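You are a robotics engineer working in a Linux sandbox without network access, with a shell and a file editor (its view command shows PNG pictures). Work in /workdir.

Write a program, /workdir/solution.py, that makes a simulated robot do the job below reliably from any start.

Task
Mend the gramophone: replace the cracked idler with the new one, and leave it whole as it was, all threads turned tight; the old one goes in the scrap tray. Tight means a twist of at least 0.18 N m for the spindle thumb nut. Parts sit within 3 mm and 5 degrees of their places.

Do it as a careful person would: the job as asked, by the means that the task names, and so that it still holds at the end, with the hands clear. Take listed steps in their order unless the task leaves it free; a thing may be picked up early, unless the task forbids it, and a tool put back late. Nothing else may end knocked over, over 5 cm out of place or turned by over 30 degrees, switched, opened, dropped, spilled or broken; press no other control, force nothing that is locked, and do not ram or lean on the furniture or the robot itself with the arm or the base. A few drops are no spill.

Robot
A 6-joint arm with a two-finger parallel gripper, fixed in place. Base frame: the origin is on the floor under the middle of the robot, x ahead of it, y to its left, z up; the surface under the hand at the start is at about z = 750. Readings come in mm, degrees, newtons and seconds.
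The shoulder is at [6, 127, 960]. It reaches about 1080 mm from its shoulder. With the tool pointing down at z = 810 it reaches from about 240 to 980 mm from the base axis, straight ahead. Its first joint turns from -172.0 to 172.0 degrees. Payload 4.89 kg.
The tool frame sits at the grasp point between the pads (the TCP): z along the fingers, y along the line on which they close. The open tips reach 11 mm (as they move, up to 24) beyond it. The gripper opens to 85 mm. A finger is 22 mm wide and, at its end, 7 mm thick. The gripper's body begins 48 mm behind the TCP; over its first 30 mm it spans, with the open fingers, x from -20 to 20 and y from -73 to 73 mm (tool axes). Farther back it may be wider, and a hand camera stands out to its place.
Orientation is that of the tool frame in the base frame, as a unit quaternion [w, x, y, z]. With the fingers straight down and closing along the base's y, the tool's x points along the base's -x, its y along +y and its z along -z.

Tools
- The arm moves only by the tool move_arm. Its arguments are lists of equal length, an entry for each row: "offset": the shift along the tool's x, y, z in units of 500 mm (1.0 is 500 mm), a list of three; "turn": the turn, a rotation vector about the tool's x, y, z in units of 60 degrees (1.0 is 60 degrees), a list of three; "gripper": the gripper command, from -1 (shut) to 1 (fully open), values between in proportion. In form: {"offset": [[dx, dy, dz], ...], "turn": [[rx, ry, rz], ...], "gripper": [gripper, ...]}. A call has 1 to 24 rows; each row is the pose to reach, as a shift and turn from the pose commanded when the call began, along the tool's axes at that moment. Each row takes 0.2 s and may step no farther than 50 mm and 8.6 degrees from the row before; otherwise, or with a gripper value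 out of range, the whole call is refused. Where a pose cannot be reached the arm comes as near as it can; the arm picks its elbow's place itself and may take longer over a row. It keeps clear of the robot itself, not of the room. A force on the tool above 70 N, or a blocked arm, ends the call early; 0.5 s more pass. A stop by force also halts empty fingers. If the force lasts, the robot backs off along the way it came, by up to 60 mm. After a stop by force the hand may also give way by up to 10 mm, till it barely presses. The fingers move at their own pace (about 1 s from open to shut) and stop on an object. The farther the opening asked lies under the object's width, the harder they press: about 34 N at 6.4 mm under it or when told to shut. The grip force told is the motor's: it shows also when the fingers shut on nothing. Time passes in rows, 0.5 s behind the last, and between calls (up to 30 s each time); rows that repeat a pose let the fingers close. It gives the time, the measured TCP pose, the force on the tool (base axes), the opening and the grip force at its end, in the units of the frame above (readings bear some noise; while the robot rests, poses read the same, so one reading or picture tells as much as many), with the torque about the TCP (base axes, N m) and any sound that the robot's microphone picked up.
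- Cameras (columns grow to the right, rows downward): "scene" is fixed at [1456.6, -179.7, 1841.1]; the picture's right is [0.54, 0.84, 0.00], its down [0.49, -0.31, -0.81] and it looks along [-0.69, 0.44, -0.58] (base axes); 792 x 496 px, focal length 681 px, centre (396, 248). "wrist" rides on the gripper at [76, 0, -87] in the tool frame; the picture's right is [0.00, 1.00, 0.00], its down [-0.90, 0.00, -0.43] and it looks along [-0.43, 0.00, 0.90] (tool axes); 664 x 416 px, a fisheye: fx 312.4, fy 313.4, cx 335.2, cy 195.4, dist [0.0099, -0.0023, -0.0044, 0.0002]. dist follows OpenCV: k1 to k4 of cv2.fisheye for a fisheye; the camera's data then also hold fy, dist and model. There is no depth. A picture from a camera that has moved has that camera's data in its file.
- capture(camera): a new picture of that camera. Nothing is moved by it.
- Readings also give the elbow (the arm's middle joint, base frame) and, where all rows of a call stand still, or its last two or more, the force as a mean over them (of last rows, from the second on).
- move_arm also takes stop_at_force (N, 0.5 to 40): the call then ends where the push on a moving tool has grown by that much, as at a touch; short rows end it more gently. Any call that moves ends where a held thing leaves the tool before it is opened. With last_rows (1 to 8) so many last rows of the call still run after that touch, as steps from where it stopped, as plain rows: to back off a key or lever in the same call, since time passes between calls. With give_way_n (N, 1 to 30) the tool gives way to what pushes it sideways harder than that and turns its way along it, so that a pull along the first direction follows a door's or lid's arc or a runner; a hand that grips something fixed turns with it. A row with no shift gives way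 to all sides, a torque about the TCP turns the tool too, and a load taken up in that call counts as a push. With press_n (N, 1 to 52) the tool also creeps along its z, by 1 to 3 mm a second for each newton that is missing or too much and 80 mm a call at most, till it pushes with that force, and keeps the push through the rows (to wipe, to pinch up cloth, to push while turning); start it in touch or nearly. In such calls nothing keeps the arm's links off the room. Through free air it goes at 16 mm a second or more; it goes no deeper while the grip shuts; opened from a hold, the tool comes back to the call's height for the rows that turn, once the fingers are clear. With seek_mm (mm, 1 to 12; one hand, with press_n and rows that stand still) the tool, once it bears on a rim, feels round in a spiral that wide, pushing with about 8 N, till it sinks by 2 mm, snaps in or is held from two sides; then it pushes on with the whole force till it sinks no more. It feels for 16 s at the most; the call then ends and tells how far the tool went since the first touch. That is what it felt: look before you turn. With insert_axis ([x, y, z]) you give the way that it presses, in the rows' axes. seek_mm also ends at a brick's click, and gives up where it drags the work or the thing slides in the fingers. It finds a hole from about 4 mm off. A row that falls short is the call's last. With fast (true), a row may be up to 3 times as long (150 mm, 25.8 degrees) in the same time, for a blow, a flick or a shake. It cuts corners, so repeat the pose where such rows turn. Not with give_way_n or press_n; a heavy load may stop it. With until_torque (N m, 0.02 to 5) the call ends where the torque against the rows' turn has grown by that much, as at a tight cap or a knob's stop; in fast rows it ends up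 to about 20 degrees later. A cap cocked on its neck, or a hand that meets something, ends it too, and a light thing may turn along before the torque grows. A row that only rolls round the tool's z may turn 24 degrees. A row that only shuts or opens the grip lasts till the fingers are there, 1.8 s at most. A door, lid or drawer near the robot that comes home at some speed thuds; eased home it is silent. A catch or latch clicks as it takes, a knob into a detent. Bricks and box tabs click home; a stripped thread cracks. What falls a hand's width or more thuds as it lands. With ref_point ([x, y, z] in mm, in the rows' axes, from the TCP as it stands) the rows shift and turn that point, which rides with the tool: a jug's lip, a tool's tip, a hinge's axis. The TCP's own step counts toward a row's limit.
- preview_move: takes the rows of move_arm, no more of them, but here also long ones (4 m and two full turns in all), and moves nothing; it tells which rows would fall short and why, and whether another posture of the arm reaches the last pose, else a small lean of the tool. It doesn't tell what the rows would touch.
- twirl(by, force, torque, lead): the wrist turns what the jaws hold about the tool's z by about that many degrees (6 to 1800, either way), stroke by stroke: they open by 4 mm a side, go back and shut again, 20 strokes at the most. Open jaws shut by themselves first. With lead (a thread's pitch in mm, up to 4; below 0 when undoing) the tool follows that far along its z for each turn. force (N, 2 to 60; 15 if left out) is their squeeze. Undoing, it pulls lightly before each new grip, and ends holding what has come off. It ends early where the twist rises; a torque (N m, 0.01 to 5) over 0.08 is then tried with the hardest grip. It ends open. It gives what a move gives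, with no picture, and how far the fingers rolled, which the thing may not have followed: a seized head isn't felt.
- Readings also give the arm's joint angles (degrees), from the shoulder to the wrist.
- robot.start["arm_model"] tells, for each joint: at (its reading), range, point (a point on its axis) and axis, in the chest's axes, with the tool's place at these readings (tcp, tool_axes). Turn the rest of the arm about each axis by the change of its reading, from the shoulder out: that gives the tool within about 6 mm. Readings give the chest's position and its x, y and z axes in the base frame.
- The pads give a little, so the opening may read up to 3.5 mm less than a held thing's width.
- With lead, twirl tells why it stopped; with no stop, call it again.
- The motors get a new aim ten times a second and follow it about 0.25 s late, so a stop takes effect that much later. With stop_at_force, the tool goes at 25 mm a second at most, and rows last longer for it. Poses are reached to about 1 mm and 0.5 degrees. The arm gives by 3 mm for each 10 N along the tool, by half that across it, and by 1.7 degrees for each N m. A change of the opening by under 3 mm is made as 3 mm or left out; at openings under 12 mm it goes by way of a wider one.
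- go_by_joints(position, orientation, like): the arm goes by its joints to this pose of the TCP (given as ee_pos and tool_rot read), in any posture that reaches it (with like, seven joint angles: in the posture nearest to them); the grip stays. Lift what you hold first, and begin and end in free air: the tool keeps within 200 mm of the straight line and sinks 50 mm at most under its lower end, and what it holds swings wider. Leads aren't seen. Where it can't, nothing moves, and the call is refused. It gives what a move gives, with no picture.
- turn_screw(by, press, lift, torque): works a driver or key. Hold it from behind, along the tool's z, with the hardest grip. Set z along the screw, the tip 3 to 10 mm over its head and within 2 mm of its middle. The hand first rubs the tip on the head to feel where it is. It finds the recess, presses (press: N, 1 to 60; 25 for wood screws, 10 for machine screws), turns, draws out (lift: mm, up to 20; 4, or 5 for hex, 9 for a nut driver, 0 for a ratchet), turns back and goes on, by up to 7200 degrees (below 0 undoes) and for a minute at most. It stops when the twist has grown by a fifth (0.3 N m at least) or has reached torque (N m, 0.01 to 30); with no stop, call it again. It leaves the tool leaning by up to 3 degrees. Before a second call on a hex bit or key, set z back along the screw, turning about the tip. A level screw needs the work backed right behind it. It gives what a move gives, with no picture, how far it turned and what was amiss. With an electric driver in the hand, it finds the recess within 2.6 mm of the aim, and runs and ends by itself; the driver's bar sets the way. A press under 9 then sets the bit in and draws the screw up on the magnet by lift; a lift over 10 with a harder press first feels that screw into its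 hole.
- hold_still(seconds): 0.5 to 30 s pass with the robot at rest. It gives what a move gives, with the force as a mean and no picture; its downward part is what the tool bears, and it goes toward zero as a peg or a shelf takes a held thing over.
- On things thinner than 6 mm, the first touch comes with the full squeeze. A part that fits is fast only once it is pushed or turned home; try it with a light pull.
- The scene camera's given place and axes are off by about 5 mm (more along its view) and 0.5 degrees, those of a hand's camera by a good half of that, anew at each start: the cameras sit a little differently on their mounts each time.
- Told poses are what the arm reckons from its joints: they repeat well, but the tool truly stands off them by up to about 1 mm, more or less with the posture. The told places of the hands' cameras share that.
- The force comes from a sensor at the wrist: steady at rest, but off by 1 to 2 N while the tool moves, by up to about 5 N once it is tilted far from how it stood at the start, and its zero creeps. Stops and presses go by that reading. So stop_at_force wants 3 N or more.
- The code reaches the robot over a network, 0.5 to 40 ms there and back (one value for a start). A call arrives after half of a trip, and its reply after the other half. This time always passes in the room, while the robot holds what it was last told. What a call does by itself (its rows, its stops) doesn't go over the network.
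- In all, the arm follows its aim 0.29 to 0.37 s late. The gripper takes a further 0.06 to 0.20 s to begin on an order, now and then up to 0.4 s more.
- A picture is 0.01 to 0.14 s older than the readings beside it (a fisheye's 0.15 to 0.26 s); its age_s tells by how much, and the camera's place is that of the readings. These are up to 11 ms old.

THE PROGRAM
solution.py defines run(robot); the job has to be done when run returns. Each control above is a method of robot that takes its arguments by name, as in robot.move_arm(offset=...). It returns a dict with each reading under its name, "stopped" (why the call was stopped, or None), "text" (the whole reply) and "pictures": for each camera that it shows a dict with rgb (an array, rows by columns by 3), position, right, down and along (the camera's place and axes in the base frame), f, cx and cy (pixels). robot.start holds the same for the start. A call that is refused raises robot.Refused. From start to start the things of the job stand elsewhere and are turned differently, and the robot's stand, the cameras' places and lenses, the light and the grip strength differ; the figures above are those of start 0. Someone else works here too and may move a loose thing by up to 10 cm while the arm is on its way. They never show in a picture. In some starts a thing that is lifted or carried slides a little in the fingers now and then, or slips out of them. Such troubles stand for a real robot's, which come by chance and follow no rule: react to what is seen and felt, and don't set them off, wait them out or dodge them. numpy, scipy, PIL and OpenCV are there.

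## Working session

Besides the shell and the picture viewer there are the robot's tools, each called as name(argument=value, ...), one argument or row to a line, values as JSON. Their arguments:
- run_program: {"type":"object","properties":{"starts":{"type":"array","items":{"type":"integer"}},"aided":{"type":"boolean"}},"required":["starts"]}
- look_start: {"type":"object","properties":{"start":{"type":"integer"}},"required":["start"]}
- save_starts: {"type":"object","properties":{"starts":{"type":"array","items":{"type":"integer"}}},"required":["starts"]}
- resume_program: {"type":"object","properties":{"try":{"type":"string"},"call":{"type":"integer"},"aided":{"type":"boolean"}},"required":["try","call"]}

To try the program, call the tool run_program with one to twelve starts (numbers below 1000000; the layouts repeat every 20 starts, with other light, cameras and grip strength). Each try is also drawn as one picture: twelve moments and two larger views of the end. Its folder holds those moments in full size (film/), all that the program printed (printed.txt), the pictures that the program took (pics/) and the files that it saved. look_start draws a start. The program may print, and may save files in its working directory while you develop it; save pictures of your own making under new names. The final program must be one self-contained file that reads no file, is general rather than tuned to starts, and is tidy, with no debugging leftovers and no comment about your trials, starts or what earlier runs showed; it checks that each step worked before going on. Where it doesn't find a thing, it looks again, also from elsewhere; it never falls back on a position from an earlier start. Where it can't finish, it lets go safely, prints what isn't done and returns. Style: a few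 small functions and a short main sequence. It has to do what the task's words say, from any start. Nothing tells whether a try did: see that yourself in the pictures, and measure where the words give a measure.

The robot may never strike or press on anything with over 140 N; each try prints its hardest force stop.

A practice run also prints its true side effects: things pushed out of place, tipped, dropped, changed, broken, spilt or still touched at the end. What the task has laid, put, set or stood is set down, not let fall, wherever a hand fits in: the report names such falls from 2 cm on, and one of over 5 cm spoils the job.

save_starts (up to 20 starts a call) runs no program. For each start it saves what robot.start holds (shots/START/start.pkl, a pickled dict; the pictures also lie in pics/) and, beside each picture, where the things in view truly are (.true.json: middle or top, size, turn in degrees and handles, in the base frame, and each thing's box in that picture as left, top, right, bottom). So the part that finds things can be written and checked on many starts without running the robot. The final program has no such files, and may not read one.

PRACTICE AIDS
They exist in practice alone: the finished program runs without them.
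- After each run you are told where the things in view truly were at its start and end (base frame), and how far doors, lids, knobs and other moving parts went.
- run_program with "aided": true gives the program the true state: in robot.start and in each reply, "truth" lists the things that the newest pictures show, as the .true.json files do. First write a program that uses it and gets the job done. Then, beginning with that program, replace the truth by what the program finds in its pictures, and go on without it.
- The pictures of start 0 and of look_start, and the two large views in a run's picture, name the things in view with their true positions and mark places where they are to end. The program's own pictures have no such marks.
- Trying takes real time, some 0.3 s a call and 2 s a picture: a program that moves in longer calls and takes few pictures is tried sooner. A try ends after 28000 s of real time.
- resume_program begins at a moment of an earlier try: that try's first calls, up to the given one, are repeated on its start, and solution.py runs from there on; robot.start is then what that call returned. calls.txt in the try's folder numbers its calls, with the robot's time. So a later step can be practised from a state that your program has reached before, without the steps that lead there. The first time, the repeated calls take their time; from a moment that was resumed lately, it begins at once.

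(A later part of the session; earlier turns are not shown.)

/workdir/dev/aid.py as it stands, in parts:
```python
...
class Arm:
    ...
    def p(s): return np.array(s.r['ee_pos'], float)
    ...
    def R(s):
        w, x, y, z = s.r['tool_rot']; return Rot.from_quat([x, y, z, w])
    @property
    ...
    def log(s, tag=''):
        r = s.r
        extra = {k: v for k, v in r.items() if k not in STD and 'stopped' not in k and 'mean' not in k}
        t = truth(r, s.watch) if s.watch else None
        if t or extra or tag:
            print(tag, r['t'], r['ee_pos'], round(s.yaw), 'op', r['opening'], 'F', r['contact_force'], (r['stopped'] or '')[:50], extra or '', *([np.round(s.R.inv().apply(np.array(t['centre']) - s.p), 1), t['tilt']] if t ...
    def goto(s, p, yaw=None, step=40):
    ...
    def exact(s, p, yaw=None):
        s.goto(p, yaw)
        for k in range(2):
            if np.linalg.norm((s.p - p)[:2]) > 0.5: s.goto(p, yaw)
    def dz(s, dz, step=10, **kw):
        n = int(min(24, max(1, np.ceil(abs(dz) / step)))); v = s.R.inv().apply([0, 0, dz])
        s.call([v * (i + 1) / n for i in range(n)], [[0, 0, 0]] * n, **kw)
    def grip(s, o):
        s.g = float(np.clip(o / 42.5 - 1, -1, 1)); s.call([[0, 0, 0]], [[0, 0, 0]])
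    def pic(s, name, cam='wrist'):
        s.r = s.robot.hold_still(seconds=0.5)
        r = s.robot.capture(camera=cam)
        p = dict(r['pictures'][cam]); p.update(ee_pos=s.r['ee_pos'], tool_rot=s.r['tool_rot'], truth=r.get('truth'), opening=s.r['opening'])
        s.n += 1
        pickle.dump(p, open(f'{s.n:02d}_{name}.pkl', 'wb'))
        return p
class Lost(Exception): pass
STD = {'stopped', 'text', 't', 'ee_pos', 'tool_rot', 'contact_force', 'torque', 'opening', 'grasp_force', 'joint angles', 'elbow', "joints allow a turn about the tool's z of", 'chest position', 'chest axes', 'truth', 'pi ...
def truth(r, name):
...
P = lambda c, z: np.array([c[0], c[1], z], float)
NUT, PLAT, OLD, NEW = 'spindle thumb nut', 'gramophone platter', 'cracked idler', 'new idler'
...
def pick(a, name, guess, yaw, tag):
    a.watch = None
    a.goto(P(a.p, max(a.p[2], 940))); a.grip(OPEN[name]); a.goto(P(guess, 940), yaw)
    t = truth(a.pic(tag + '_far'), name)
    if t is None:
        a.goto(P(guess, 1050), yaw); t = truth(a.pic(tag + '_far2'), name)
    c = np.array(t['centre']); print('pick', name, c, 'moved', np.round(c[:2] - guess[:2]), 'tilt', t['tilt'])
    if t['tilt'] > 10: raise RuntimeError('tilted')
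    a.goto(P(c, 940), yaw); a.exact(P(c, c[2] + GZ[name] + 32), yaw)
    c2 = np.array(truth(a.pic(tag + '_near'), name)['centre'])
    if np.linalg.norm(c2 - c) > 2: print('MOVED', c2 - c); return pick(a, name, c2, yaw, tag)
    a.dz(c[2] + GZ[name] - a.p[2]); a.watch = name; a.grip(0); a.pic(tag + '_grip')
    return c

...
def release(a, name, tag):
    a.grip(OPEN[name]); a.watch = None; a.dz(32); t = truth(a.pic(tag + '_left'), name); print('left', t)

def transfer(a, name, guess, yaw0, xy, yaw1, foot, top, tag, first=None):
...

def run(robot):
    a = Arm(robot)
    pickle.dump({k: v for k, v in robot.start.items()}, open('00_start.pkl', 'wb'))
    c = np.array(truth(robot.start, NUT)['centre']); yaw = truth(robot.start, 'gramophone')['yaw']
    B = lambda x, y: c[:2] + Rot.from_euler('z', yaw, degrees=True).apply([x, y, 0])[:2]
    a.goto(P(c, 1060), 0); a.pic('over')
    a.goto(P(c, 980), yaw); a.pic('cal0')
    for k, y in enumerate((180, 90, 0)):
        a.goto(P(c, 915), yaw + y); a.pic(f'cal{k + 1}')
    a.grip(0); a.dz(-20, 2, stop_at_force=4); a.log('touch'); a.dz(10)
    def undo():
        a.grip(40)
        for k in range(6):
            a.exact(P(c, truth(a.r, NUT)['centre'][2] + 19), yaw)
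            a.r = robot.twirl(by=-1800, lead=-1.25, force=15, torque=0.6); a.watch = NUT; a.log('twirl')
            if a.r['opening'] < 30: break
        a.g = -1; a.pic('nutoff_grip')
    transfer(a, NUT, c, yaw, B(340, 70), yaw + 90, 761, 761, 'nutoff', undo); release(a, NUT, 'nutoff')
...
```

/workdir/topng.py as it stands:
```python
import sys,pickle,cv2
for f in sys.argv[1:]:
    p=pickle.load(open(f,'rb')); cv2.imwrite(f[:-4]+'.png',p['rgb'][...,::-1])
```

View /workdir/v/m.png

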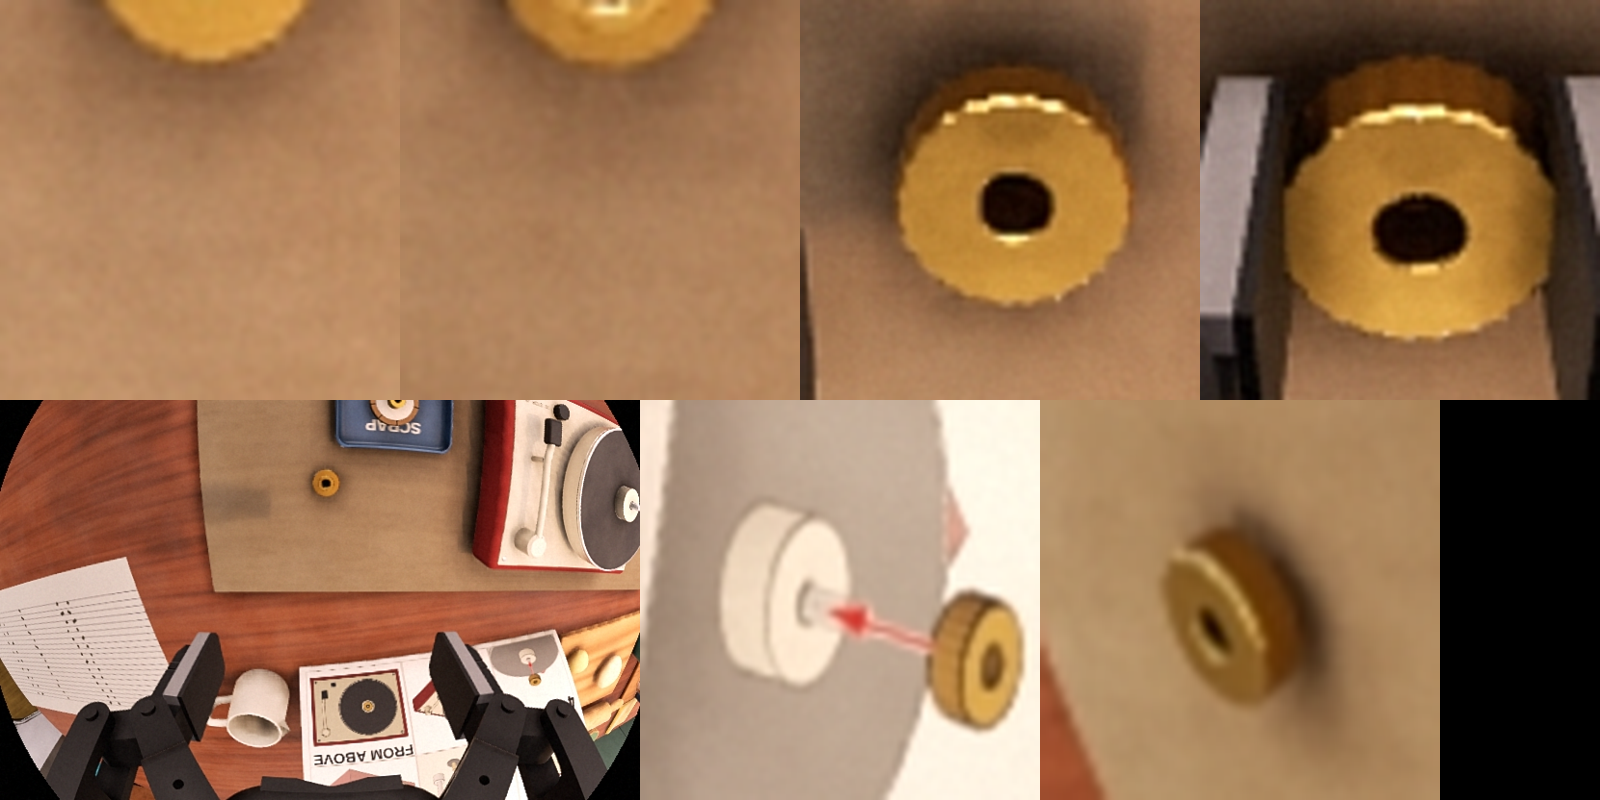

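```bash
cd /workdir; tail -3 runs/008_start1/calls.txt; python3 - <<'E'
s=open('dev/aid.py').read()
s=s[:s.index('def run(robot)')].replace("if t['tilt'] > 10: raise RuntimeError('tilted')","")
s+='''
def run(robot):
    a = Arm(robot); c = np.array([81., 603.]); yaw = -7
    transfer(a, NUT, np.array([419., 588.]), yaw + 90, c, yaw, 872, 877, 'nuton')
    for k in range(4):
        a.r = robot.twirl(by=1800, lead=1.25, force=15, torque=0.22); a.log('twirl'); a.g = 40 / 42.5 - 1
        if a.r['stopped']: break
        a.exact(P(c, a.p[2]), yaw)
    a.exact(P(c, 891), yaw); release(a, NUT, 'nuton'); a.goto(P(c, 1000))
'''
open('solution.py','w').write(s)
E
```

```text
183 430.6 s move_arm
184 431.6 s hold_still
185 431.6 s capture
```

resume_program(
  try="008_start1",
  call=185,
  aided=true,
)

```text
start 1: the program ran to its end; ended at 742 s after 42 calls; force stops 0; side effects: none; picture: runs/009_start1/film.png
truly, at the start (base frame, mm): gramophone middle [111.0, 599.0, 819.0], turned -7.0 degrees; new idler middle [306.0, 645.0, 771.0], turned -7.0 degrees; gramophone platter middle [81.0, 603.0, 843.0], turned -7.0 degrees; spindle thumb nut middle [81.0, 603.0, 872.0], turned -7.0 degrees; scrap top [340.0, 510.0, 765.0], turned -7.0 degrees; scrap tray middle [340.0, 510.0, 770.0], turned -7.0 degrees
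truly, at the end (base frame, mm): gramophone middle [111.0, 599.0, 819.0], turned -7.0 degrees; gramophone platter middle [81.0, 603.0, 843.0], turned -9.0 degrees; spindle thumb nut middle [81.0, 602.0, 872.0], turned -16.0 degrees; cracked idler middle [340.0, 510.0, 775.0], turned -7.0 degrees; scrap top [340.0, 510.0, 765.0], turned -7.0 degrees; repair board middle [173.0, 611.0, 755.0], turned -7.0 degrees; scrap tray middle [340.0, 510.0, 770.0], turned -7.0 degrees; masa ball middle [1.0, 901.0, 783.0]; gramophone leaflet middle [277.0, 929.0, 883.0], turned -1.0 degrees; nutcracker lever middle [-300.0, 808.0, 946.0], turned to -95.0 degrees (shut -95.0, open 0.0)
truly, parts that move: nutcracker lever turns from -95 (shut) to 0 (open) degrees: -95 at the start, -95 to -95 on the way, -95 at the end; cherry stoner plunger slides from 0 (shut) to 34 (open) mm: -0 at the start, -0 to -0 on the way, -0 at the end
pick spindle thumb nut [419. 588. 768.] moved [0. 0.] tilt 180
 445.9 [418.8, 587.7, 786.7] 83 op 26.0 F [0.2, 0.2, 0.7]   [ 0.7 -0.3 18.7] 180
 448.6 [418.4, 587.3, 807.0] 83 op 26.0 F [-0.2, 0.4, -0.2]   [ 0.4  0.3 19. ] 180
 450.9 [418.3, 587.3, 914.9] 83 op 26.0 F [0.1, -0.1, -0.2]   [ 0.3  0.3 18.9] 180
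 454.7 [81.1, 601.6, 913.6] -7 op 26.0 F [-0.5, 0.5, -0.1]   [ 0.2  0.3 18.6] 180
 456.0 [80.9, 603.9, 911.0] -7 op 26.0 F [0.0, 0.2, -0.4]   [-0.1  0.2 19. ] 180
 457.2 [81.5, 602.8, 911.0] -7 op 26.0 F [0.4, 0.8, 0.3]   [-0.6 -0.7 19. ] 180
 458.5 [80.6, 602.8, 910.8] -7 op 26.0 F [0.3, 0.8, -0.1]   [-0.4  0.1 18.8] 180
 462.4 [80.6, 602.9, 890.3] -7 op 26.0 F [-0.2, -0.3, 1.2]   [-0.4  0.  18.3] 180
twirl 527.4 [81.1, 602.3, 891.7] -77 op 39.2 F [-0.6, 0.2, 0.8]  {'fingers rolled': 970.0, 'strokes': 6} [ 0.7 -0.1 19.7] 180
 530.2 [81.1, 603.1, 891.4] -7 op 39.2 F [0.1, 0.3, 0.1]   [ 0.  -0.1 19.4] 180
twirl 595.4 [80.7, 603.3, 891.6] -77 op 42.0 F [0.1, 0.1, 0.7]  {'fingers rolled': 970.0, 'strokes': 6} [-1.5 -0.1 19.6] 180
 598.2 [80.7, 603.5, 891.4] -7 op 38.8 F [0.0, 0.9, 0.9]   [-0.4 -1.5 19.4] 180
 599.5 [81.4, 602.3, 891.5] -7 op 38.8 F [0.0, 1.1, 0.2]   [ 0.4 -0.4 19.5] 180
 600.7 [80.9, 603.7, 891.3] -7 op 38.8 F [0.3, 0.4, 0.5]   [-0.5 -1.5 19.3] 180
twirl 665.5 [80.8, 603.1, 893.0] -77 op 39.2 F [0.2, 0.5, 0.7]  {'fingers rolled': 970.0, 'strokes': 6} [-0.3  0.3 21. ] 180
 668.3 [80.8, 603.4, 893.0] -7 op 39.2 F [-0.3, 0.6, 0.0]   [-0.2 -0.4 21. ] 180
twirl 733.2 [80.9, 602.6, 894.1] -77 op 41.6 F [-0.2, -0.4, 0.4]  {'fingers rolled': 970.0, 'strokes': 6} [-0.6 -0.1 22.1] 180
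 736.0 [81.0, 603.0, 894.2] -7 op 41.6 F [-0.1, 0.6, 0.3]   [-0.1 -1.1 22.2] 180
 737.3 [80.9, 603.1, 891.2] -7 op 41.6 F [-0.1, 0.6, -0.2]   [-0.3 -1.  19.2] 180
 738.2 [80.9, 603.1, 891.2] -7 op 41.6 F [0.0, 0.7, -0.4]   [-0.3 -1.  19.2] 180
left {'name': 'spindle thumb nut', 'centre': [81.0, 602.0, 872.0], 'size': [26.0, 26.0, 14.0], 'yaw': -16.0, 'tilt': 180, 'foot_top_z': [865.0, 879.0]}
```

```bash
cd /workdir; python3 topng.py runs/009_start1/*.pkl; ls runs/009_start1/*.png; python3 - <<'E'
from PIL import Image
import glob
M=Image.new('RGB',(1600,800))
for r,(d,fs) in enumerate([('runs/008_start1/',['36_nuton_far','37_nuton_near','38_nuton_grip','38_nuton_grip']),('runs/009_start1/',['01_nuton_far','02_nuton_near','03_nuton_grip','04_nuton_held'])]):
  for k,(f,box) in enumerate(zip(fs,[(305,110,365,170),(285,170,385,270),(285,205,385,305),(285,205,385,305)])):
    M.paste(Image.open(d+f+'.png').crop(box).resize((400,400),Image.LANCZOS),(k*400,r*400))
M.save('v/m.png')
E
```

```text
runs/009_start1/01_nuton_far.png
runs/009_start1/02_nuton_near.png
runs/009_start1/03_nuton_grip.png
runs/009_start1/04_nuton_held.png
runs/009_start1/05_nuton_down.png
runs/009_start1/06_nuton_left.png
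runs/009_start1/film.png
```

View /workdir/v/m.png

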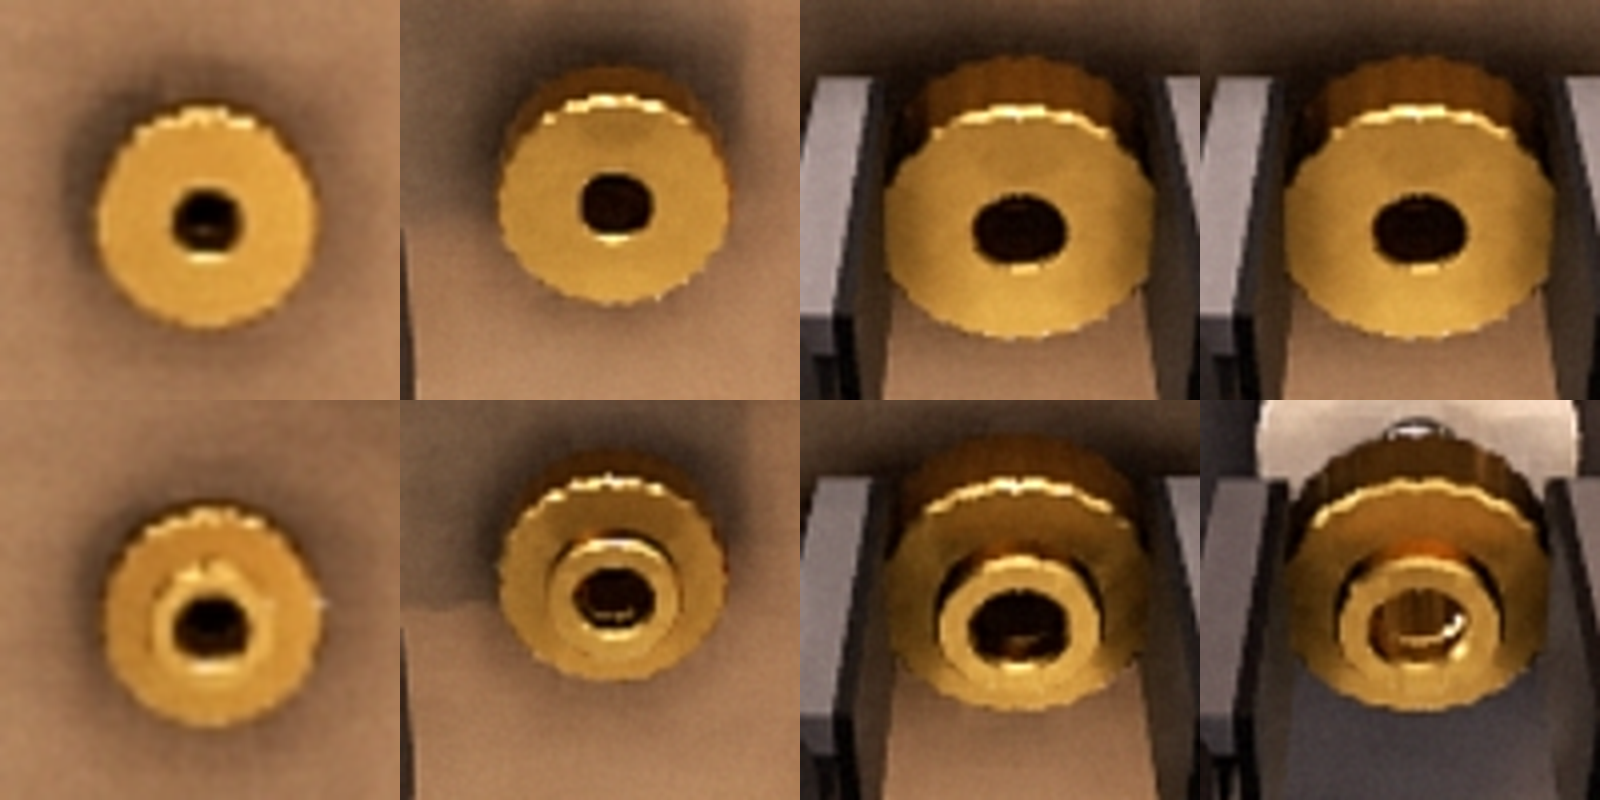

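```bash
cd /workdir; cat > dev/vis0.py <<'E'
import numpy as np, cv2, pickle, glob
from scipy.spatial.transform import Rotation as Rot
from scipy.optimize import least_squares
from scipy.ndimage import map_coordinates

def load(pat): return pickle.load(open(sorted(glob.glob(pat))[0], 'rb'))
def tru(p, name):
    for t in p['truth']:
        if t['name'] == name: return t

def project(pic, pts, mount=np.zeros(6)):
    axes = np.array([pic['right'], pic['down'], pic['along']])
    q = ((pts - pic['position']) @ axes.T - mount[:3]) @ Rot.from_rotvec(mount[3:], degrees=True).as_matrix()
    r = np.hypot(q[..., 0], q[..., 1]) + 1e-9
    if 'dist' in pic:
        t = np.arctan2(r, q[..., 2]); k = pic['dist']; t2 = t * t
        s = t * (1 + t2 * (k[0] + t2 * (k[1] + t2 * (k[2] + t2 * k[3])))) / r
    else: s = 1 / q[..., 2]
    return np.stack([pic['f'] * s * q[..., 0] + pic['cx'], pic.get('fy', pic['f']) * s * q[..., 1] + pic['cy']], -1)

def ring(c, r, n=120):
    a = np.arange(n) * 2 * np.pi / n
    return np.array(c) + r * np.stack([np.cos(a), np.sin(a), 0 * a], -1)

def edges(pic, c, r, mount, w, sign):
    uv = project(pic, ring(c, r), mount); t = np.roll(uv, -1, 0) - np.roll(uv, 1, 0)
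    n = np.stack([t[:, 1], -t[:, 0]], -1); n /= np.linalg.norm(n, axis=1)[:, None]
    n *= np.sign(((uv - uv.mean(0)) * n).sum())
    s = np.arange(-w, w + .01, .25)
    xy = uv[:, None] + s[None, :, None] * n[:, None]
    g = cv2.GaussianBlur(pic['rgb'].astype(np.float32).mean(2), (0, 0), 0.8)
    prof = map_coordinates(g, [xy[..., 1], xy[..., 0]], order=3, mode='nearest')
    d = np.gradient(prof, axis=1) * 4 * sign
    k = d.argmax(1); st = d.max(1)
    return uv + s[k][:, None] * n, n, (st > 8) & (k > 0) & (k < len(s) - 1)
E
cat > t1.py <<'E'
exec(open('dev/vis0.py').read())
for s in range(1,7):
    pics=[load(f'runs/008_start{s}/*_cal{k}.pkl') for k in range(4)]+[load(f'runs/008_start{s}/*_over.pkl')]
    c=np.array(tru(pics[0],'spindle thumb nut')['centre'])
    x=np.r_[np.zeros(6),c[:2],845,82.5]
    for w in (14,6,3,2):
        E=[edges(p,x[6:9],x[9],x[:6],w,1) for p in pics]
        def res(x):
            out=[((project(p,ring(x[6:9],x[9]),x[:6])-e)*n).sum(1)[ok] for p,(e,n,ok) in zip(pics,E)]
            return np.concatenate(out+[x[:3]/3*.3,x[3:6]/.3*.3])
        r=least_squares(res,x,loss='cauchy',f_scale=.4); x=r.x
    p=pics[1]; axes=np.array([p['right'],p['down'],p['along']]); w_,*v=p['tool_rot']
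    print(s,'cam in tool',Rot.from_quat([*v,w_]).inv().apply(p['position']-p['ee_pos']).round(1),'mount',x[:6].round(2),'dz',(x[:3]@axes)[2].round(2),'c',(x[6:8]-c[:2]).round(2),x[8:].round(2),'med',np.median(abs(r.fun)).round(2),len(r.fun), p['rgb'].shape, p['f'])
E
python3 t1.py
```

```text
1 cam in tool [ 76.   -0.3 -86.3] mount [-2.29  2.94 -0.25  0.03  0.31  0.12] dz 1.48 c [-0.26  0.45] [852.89  84.74] med 0.24 547 (416, 664, 3) 312.4
2 cam in tool [ 76.1   0.9 -86.5] mount [ 0.25 -3.65  0.47 -0.09  0.28  0.15] dz -1.99 c [-0.65 -1.65] [842.4   84.88] med 0.24 560 (416, 664, 3) 312.4
3 cam in tool [ 75.9   1.  -86.4] mount [ 0.27 -0.37  0.74  0.26  0.04  0.17] dz -0.83 c [-0.58 -0.31] [847.    84.53] med 0.24 552 (416, 664, 3) 312.4
4 cam in tool [ 77.   -0.5 -86.3] mount [-2.47 -4.07 15.11  0.35  0.47 -0.07] dz -15.4 c [ 0.42 -0.13] [831.17  84.21] med 0.25 555 (416, 664, 3) 312.4
5 cam in tool [ 76.8  -0.5 -85.8] mount [  1.87   7.65 -30.1   -0.18   0.42   0.17] dz 30.49 c [ 0.74 -0.27] [869.74  84.46] med 0.24 544 (416, 664, 3) 312.4
6 cam in tool [ 76.4   0.9 -86.4] mount [-0.54 -7.32 -1.02 -0.14  0.45 -0.03] dz -2.22 c [ 0.09 -1.47] [838.95  84.42] med 0.24 555 (416, 664, 3) 312.4
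```

```bash
cd /workdir; python3 - <<'E'
s=open('dev/aid.py').read()
s=s[:s.index('def run(robot)')]
s+='''
def run(robot):
    a = Arm(robot); c = np.array([225., 535.]); yaw = -9
    B = lambda x, y: c[:2] + Rot.from_euler('z', yaw, degrees=True).apply([x, y, 0])[:2]
    a.goto(P(a.p, 940), yaw)
    for name, xy, op, z0 in [('mat', B(-203, -30), 0, 795), ('hub', B(-203, 20), 0, 812), ('deck', B(30, 50), 0, 825), ('wheel', [186, 496], 20, 838), ('ihub', [186, 496], 0, 850), ('spindle', c, 0, 885), ('armbase', B(138, 65), 0, 880), ('armhead', B(132, -57), 0, 870), ('board', B(220, 10), 0, 770), ('wheelnew', [451, 570], 20, 776)]:
        a.grip(op); a.goto(P(xy, 940)); a.goto(P(xy, z0 + 24)); a.dz(-40, 1.7, stop_at_force=3); print(name, round(a.p[2] - 24.1, 1), bool(a.r['stopped'])); a.goto(P(a.p, 940))
'''
open('solution.py','w').write(s)
E
```

```text
(no output)
```

resume_program(
  try="004_start0",
  call=73,
)

```text
start 0: the program ran to its end; ended at 378 s after 51 calls; force stops 0; side effects: none; picture: runs/010_start0/film.png
truly, at the start (base frame, mm): gramophone middle [255.0, 530.0, 819.0], turned -9.0 degrees; new idler middle [451.0, 570.0, 771.0], turned -9.0 degrees; gramophone platter middle [225.0, 535.0, 843.0], turned -9.0 degrees; spindle thumb nut middle [225.0, 535.0, 872.0], turned -9.0 degrees; scrap top [480.0, 433.0, 765.0], turned -9.0 degrees; scrap tray middle [480.0, 433.0, 770.0], turned -9.0 degrees; repair board middle [317.0, 540.0, 755.0], turned -9.0 degrees
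truly, at the end (base frame, mm): gramophone middle [255.0, 530.0, 819.0], turned -9.0 degrees; new idler middle [451.0, 570.0, 771.0], turned -9.0 degrees; gramophone platter middle [27.0, 585.0, 782.0], turned -9.0 degrees; spindle thumb nut middle [610.0, 535.0, 768.0], turned -10.0 degrees; cracked idler middle [186.0, 496.0, 832.0], turned -9.0 degrees; scrap top [480.0, 433.0, 765.0], turned -9.0 degrees; scrap tray middle [480.0, 433.0, 770.0], turned -9.0 degrees; repair board middle [317.0, 540.0, 755.0], turned -9.0 degrees; gramophone leaflet middle [375.0, 868.0, 883.0], turned -3.0 degrees; bean jug middle [671.0, 820.0, 792.0], turned 0.0 degrees
truly, parts that move: nutcracker lever turns from -95 (shut) to 0 (open) degrees: -95 at the start, -95 to -95 on the way, -95 at the end; cherry stoner plunger slides from 0 (shut) to 34 (open) mm: -0 at the start, -0 to -0 on the way, -0 at the end
mat 788.8 True
hub 803.7 True
deck 816.9 True
wheel 830.1 True
ihub 841.9 True
spindle 876.9 True
armbase 844.9 True
armhead 845.8 True
board 760.9 True
wheelnew 769.2 True
```

```bash
cd /workdir; cat > t1.py <<'E'
exec(open('dev/vis0.py').read())
M={}
for s in range(1,7):
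    pics=[load(f'runs/008_start{s}/*_cal{k}.pkl') for k in range(4)]+[load(f'runs/008_start{s}/*_over.pkl')]
    c=np.array(tru(pics[0],'spindle thumb nut')['centre'])
    x=np.r_[np.zeros(6),c[:2],84.5,0]
    for w in (14,6,3,2):
        E=[edges(p,[*x[6:8],850],x[8],x[:6],w,1) for p in pics]
        def res(x):
            out=[((project(p,ring([*x[6:8],850],x[8]),x[:6])-e)*n).sum(1)[ok]+x[9] for p,(e,n,ok) in zip(pics,E)]
            return np.concatenate(out+[x[:3]/3*.3,x[3:6]/.3*.3])
        r=least_squares(res,x,loss='cauchy',f_scale=.4); x=r.x
    p=pics[1]; axes=np.array([p['right'],p['down'],p['along']]); w_,*v=p['tool_rot']
    print(s,'mount',x[:6].round(2),'dz',(x[:3]@axes)[2].round(2),'c',(x[6:8]-c[:2]).round(2),x[8:].round(2),'med',np.median(abs(r.fun)).round(2),len(r.fun))
    M[s]=x
    if s==4:
        out=[]
        for p,(e,n,ok) in zip(pics[:4],E):
            im=cv2.resize(p['rgb'][...,::-1],None,fx=1.4,fy=1.4,interpolation=cv2.INTER_CUBIC)
            rr=((project(p,ring([*x[6:8],850],x[8]),x[:6])-e)*n).sum(1)
            for a,b,o,d in zip(e,n,ok,rr):
                if o: cv2.line(im,tuple(((a+.5)*1.4).astype(int)),tuple(((a+.5+b*d*20)*1.4).astype(int)),(0,255,0),1)
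            out.append(im)
        cv2.imwrite('v/m.png',np.vstack([np.hstack(out[:2]),np.hstack(out[2:])]))
pickle.dump(M,open('dev/mounts.pkl','wb'))
E
python3 t1.py
```

```text
1 mount [-2.37  1.01  1.01 -0.1   0.32  0.15] dz -0.49 c [-0.27  0.47] [86.12 -1.  ] med 0.14 565
2 mount [ 0.35 -0.57 -6.86 -0.11  0.26  0.17] dz 5.95 c [-0.68 -1.65] [85.38 -0.39] med 0.14 559
3 mount [ 0.16  0.97 -1.83  0.27  0.07  0.14] dz 2.07 c [-0.56 -0.31] [8.441e+01 7.000e-02] med 0.2 547
4 mount [-2.75  2.52 -5.1   0.08  0.53 -0.09] dz 5.7 c [ 0.32 -0.08] [87.25 -2.01] med 0.18 486
5 mount [  1.81  -0.37 -11.61  -0.1    0.42   0.3 ] dz 10.35 c [ 0.76 -0.22] [83.81  0.48] med 0.2 540
6 mount [ -0.61  -3.2  -12.19  -0.26   0.47  -0.05] dz 9.64 c [ 0.07 -1.46] [85.46 -0.65] med 0.18 558
```

View /workdir/v/m.png

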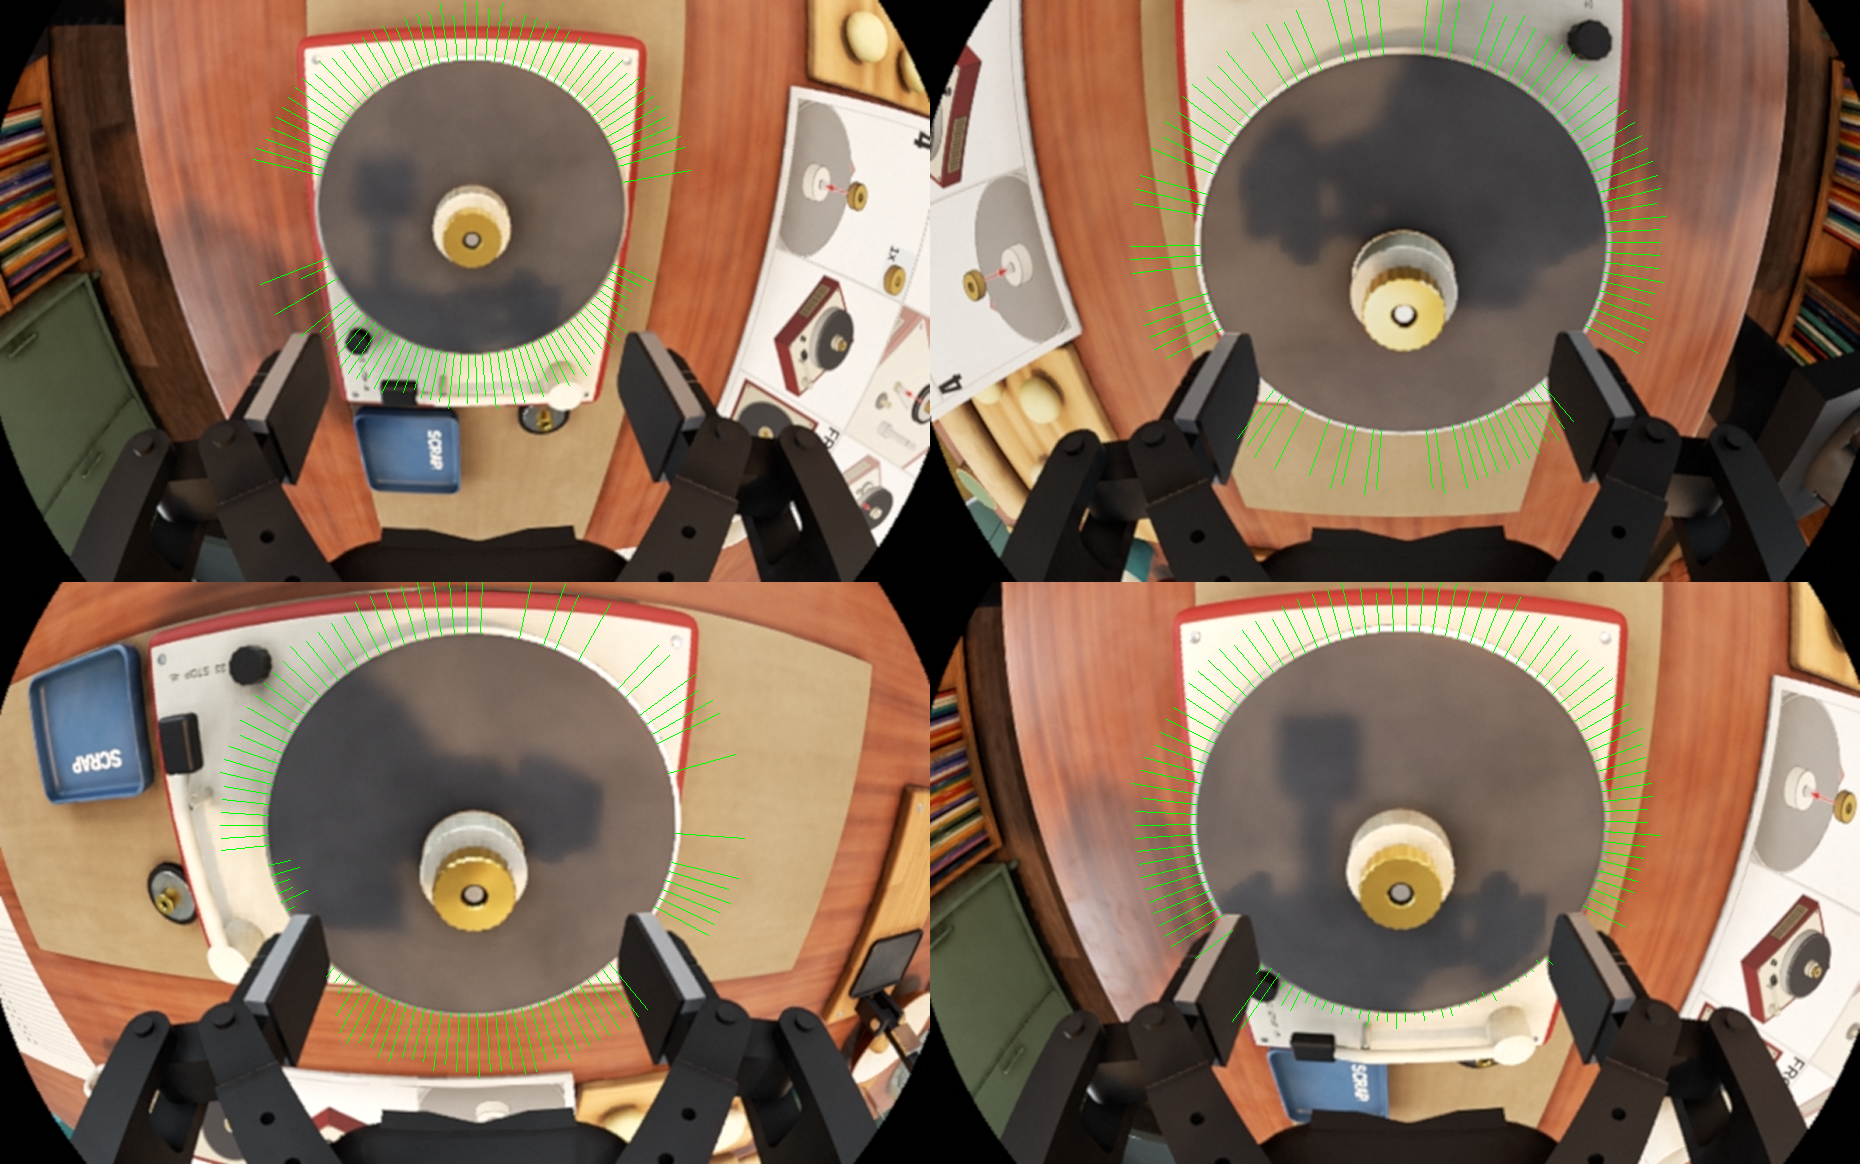

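```bash
cd /workdir; cat > t1.py <<'E'
exec(open('dev/vis0.py').read())
M={}
def ortho(p,c,half,res,mount):
    g=np.arange(-half,half,res); X,Y=np.meshgrid(c[0]+g,c[1]-g)
    uv=project(p,np.stack([X,Y,0*X+c[2]],-1),mount).astype(np.float32)
    return cv2.remap(p['rgb'],uv[...,0],uv[...,1],cv2.INTER_CUBIC)
rows=[]
for s in range(1,7):
    pics=[load(f'runs/008_start{s}/*_cal{k}.pkl') for k in range(4)]+[load(f'runs/008_start{s}/*_over.pkl')]
    c=np.array(tru(pics[0],'spindle thumb nut')['centre'])
    x=np.r_[np.zeros(6),c[:2],84.5]
    for w in (14,6,3,2):
        E=[edges(p,[*x[6:8],850],x[8],x[:6],w,1) for p in pics]
        def res(x):
            out=[((project(p,ring([*x[6:8],850],x[8]),x[:6])-e)*n).sum(1)[ok] for p,(e,n,ok) in zip(pics,E)]
            return np.concatenate(out+[x[:3]/3*.1,x[3:6]/.3*.3])
        r=least_squares(res,x,loss='cauchy',f_scale=.4); x=r.x
    p=pics[1]; axes=np.array([p['right'],p['down'],p['along']]); w_,*v=p['tool_rot']
    print(s,'mount',x[:6].round(2),'dz',(x[:3]@axes)[2].round(2),'c',(x[6:8]-c[:2]).round(2),x[8:].round(2),'med',np.median(abs(r.fun)).round(2),len(r.fun),[np.median(((project(p,ring([*x[6:8],850],x[8]),x[:6])-e)*n).sum(1)[ok]).round(2) for p,(e,n,ok) in zip(pics,E)])
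    M[s]=x
    row=[]
    for p in pics[:4]+[load(f'runs/008_start{s}/*_nutoff_grip.pkl')]:
        cc=[*x[6:8],879]
        if p['opening']<30: cc=np.array(tru(p,'spindle thumb nut')['centre'])+[0,0,7]
        im=ortho(p,cc,20,.125,x[:6]); cv2.circle(im,(160,160),104,(0,255,0),1); cv2.circle(im,(160,160),32,(0,255,0),1); row.append(im)
    rows.append(np.hstack(row))
cv2.imwrite('v/m.png',np.vstack(rows)[:1280,:,::-1])
pickle.dump(M,open('dev/mounts.pkl','wb'))
E
python3 t1.py
```

```text
1 mount [-2.37  1.71  2.38  0.03  0.33  0.1 ] dz -1.43 c [-0.26  0.45] [84.73] med 0.23 548 [np.float64(-0.22), np.float64(-0.01), np.float64(0.03), np.float64(-0.24), np.float64(0.02)]
2 mount [ 0.3  -0.32 -6.41 -0.07  0.27  0.17] dz 5.65 c [-0.66 -1.65] [84.89] med 0.25 560 [np.float64(-0.25), np.float64(0.0), np.float64(-0.0), np.float64(-0.01), np.float64(0.13)]
3 mount [ 0.25  0.92 -2.    0.25  0.04  0.17] dz 2.2 c [-0.57 -0.32] [84.54] med 0.23 552 [np.float64(-0.23), np.float64(-0.01), np.float64(-0.01), np.float64(-0.01), np.float64(0.03)]
4 mount [-2.33  3.93 -1.9   0.34  0.44 -0.07] dz 3.4 c [ 0.36 -0.14] [84.2] med 0.25 557 [np.float64(-0.12), np.float64(0.23), np.float64(0.0), np.float64(-0.51), np.float64(0.01)]
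5 mount [  3.09  -0.77 -12.36  -0.18   0.05   1.03] dz 10.85 c [ 0.73 -0.23] [84.51] med 0.23 542 [np.float64(-0.22), np.float64(0.22), np.float64(-0.0), np.float64(-0.26), np.float64(0.03)]
6 mount [ -0.57  -2.58 -11.03  -0.14   0.46  -0.06] dz 8.86 c [ 0.08 -1.48] [84.44] med 0.25 555 [np.float64(-0.01), np.float64(0.24), np.float64(-0.01), np.float64(-0.26), np.float64(-0.0)]
```

View /workdir/v/m.png

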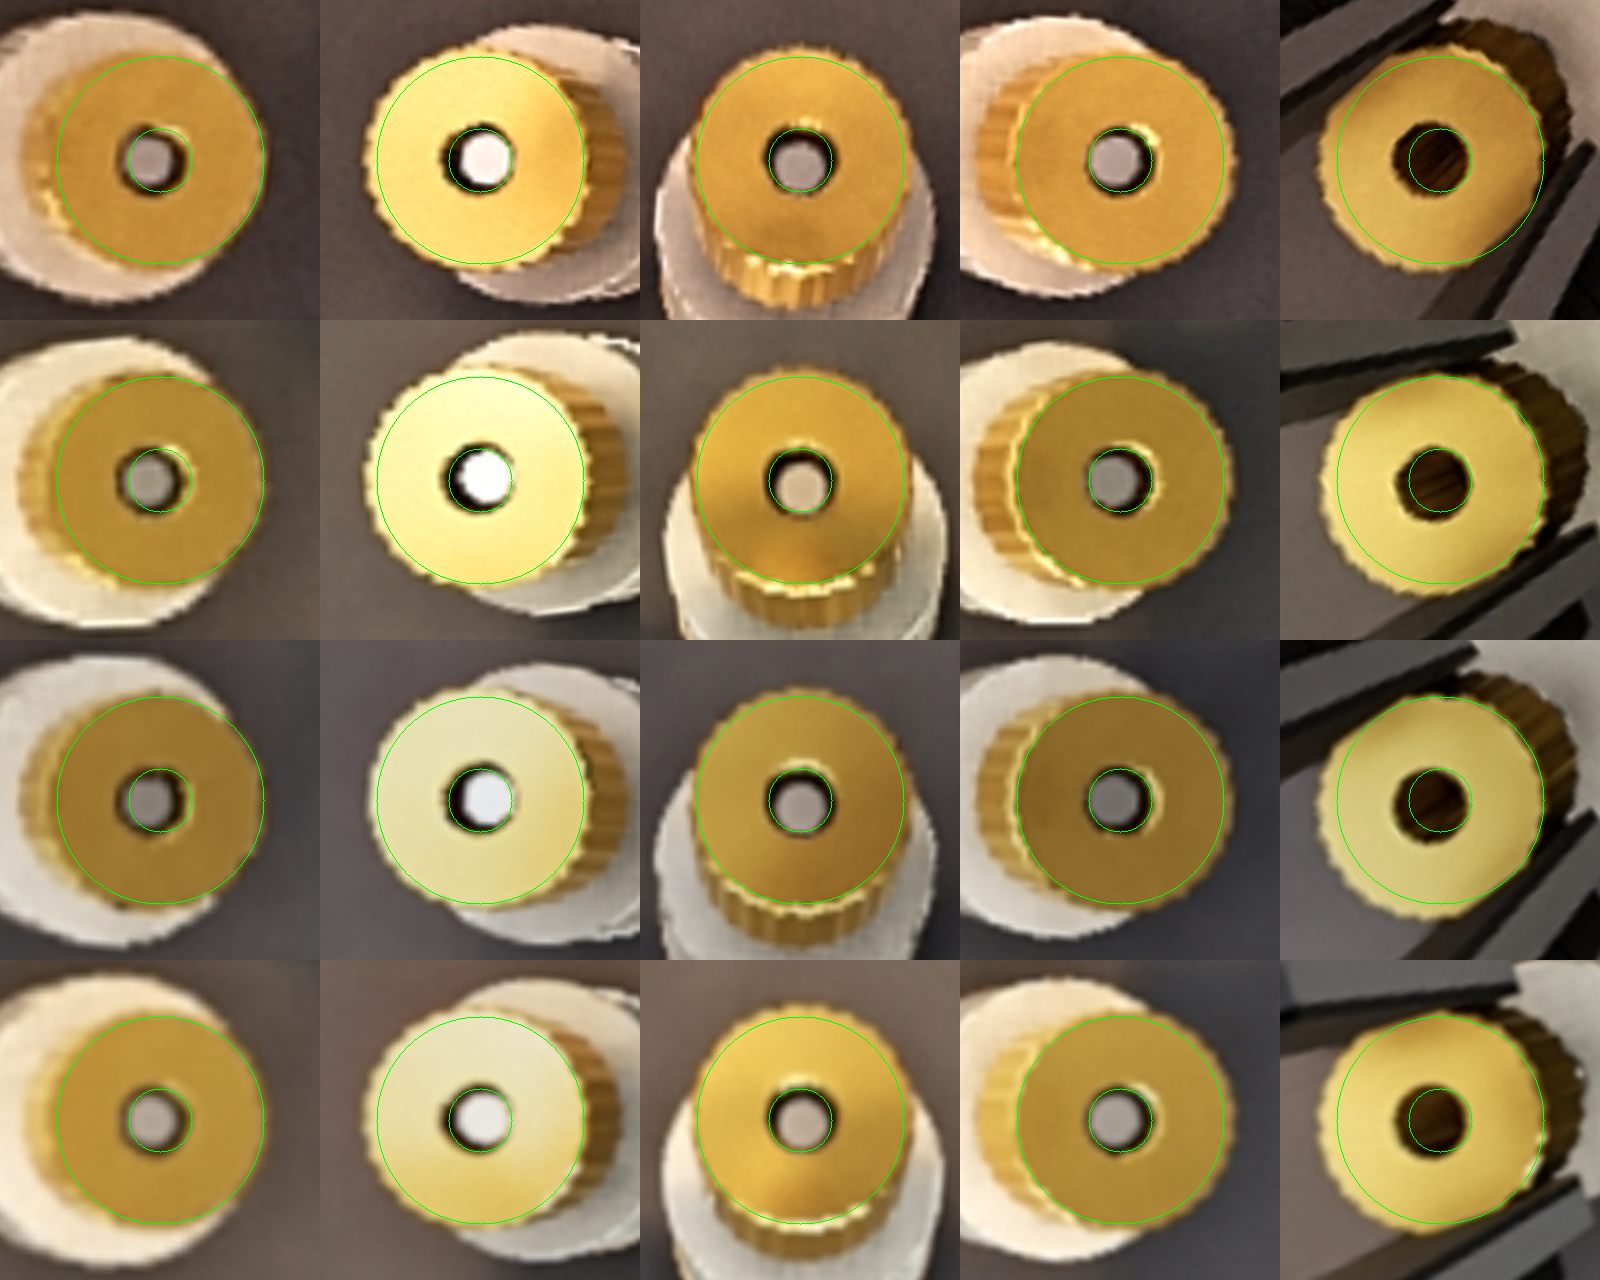

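```bash
cd /workdir; cat >> dev/vis0.py <<'E'
def ortho(p,c,half,res,mount):
    g=np.arange(-half,half,res); X,Y=np.meshgrid(c[0]+g,c[1]-g)
    uv=project(p,np.stack([X,Y,0*X+c[2]],-1),mount).astype(np.float32)
    return cv2.remap(p['rgb'],uv[...,0],uv[...,1],cv2.INTER_CUBIC)
E
cat > t2.py <<'E'
exec(open('dev/vis0.py').read())
M=pickle.load(open('dev/mounts.pkl','rb'))
rows=[]
for s in (1,3,4,5):
    row=[]
    for f,n,h in [('old_near','cracked idler',8),('new_near','new idler',8),('new_near','new idler',20),('new_held','new idler',8),('new_left','new idler',8)]:
        p=load(f'runs/008_start{s}/*_{f}.pkl'); t=tru(p,n); c=np.array(t['centre'])+[0,0,h-10]; c[:2]+=M[s][6:8]-tru(load(f'runs/008_start{s}/*_cal0.pkl'),'spindle thumb nut')['centre'][:2]
        im=ortho(p,c,31,1/6,M[s][:6])
        for r in ((25,19) if h==8 else (8,3.3)): cv2.circle(im,(186,186),int(r*6),(0,255,0),1)
        row.append(im)
    rows.append(np.hstack(row))
cv2.imwrite('v/m.png',np.vstack(rows)[...,::-1])
p=load('runs/008_start3/*_deck.pkl')
c=M[3][6:8]; g=np.arange(-130,190,.3); X,Y=np.meshgrid(g,-np.arange(-130,130,.3)); R=Rot.from_euler('z',-4,degrees=True).as_matrix()
uv=project(p,np.stack([X,Y,0*X+817],-1)@R.T+[*c,0],M[3][:6]).astype(np.float32)
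im=cv2.remap(p['rgb'],uv[...,0],uv[...,1],cv2.INTER_CUBIC)
for x in range(-120,190,20): cv2.putText(im,str(x),(int((x+130)/.3),12),0,.4,(0,255,0)); cv2.line(im,(int((x+130)/.3),0),(int((x+130)/.3),2000),(0,160,0))
for y in range(-120,130,20): cv2.putText(im,str(y),(0,int((130-y)/.3)),0,.4,(0,255,0)); cv2.line(im,(0,int((130-y)/.3)),(2000,int((130-y)/.3)),(0,160,0))
cv2.imwrite('v/z.png',im[...,::-1])
E
python3 t2.py
```

```text
(no output)
```

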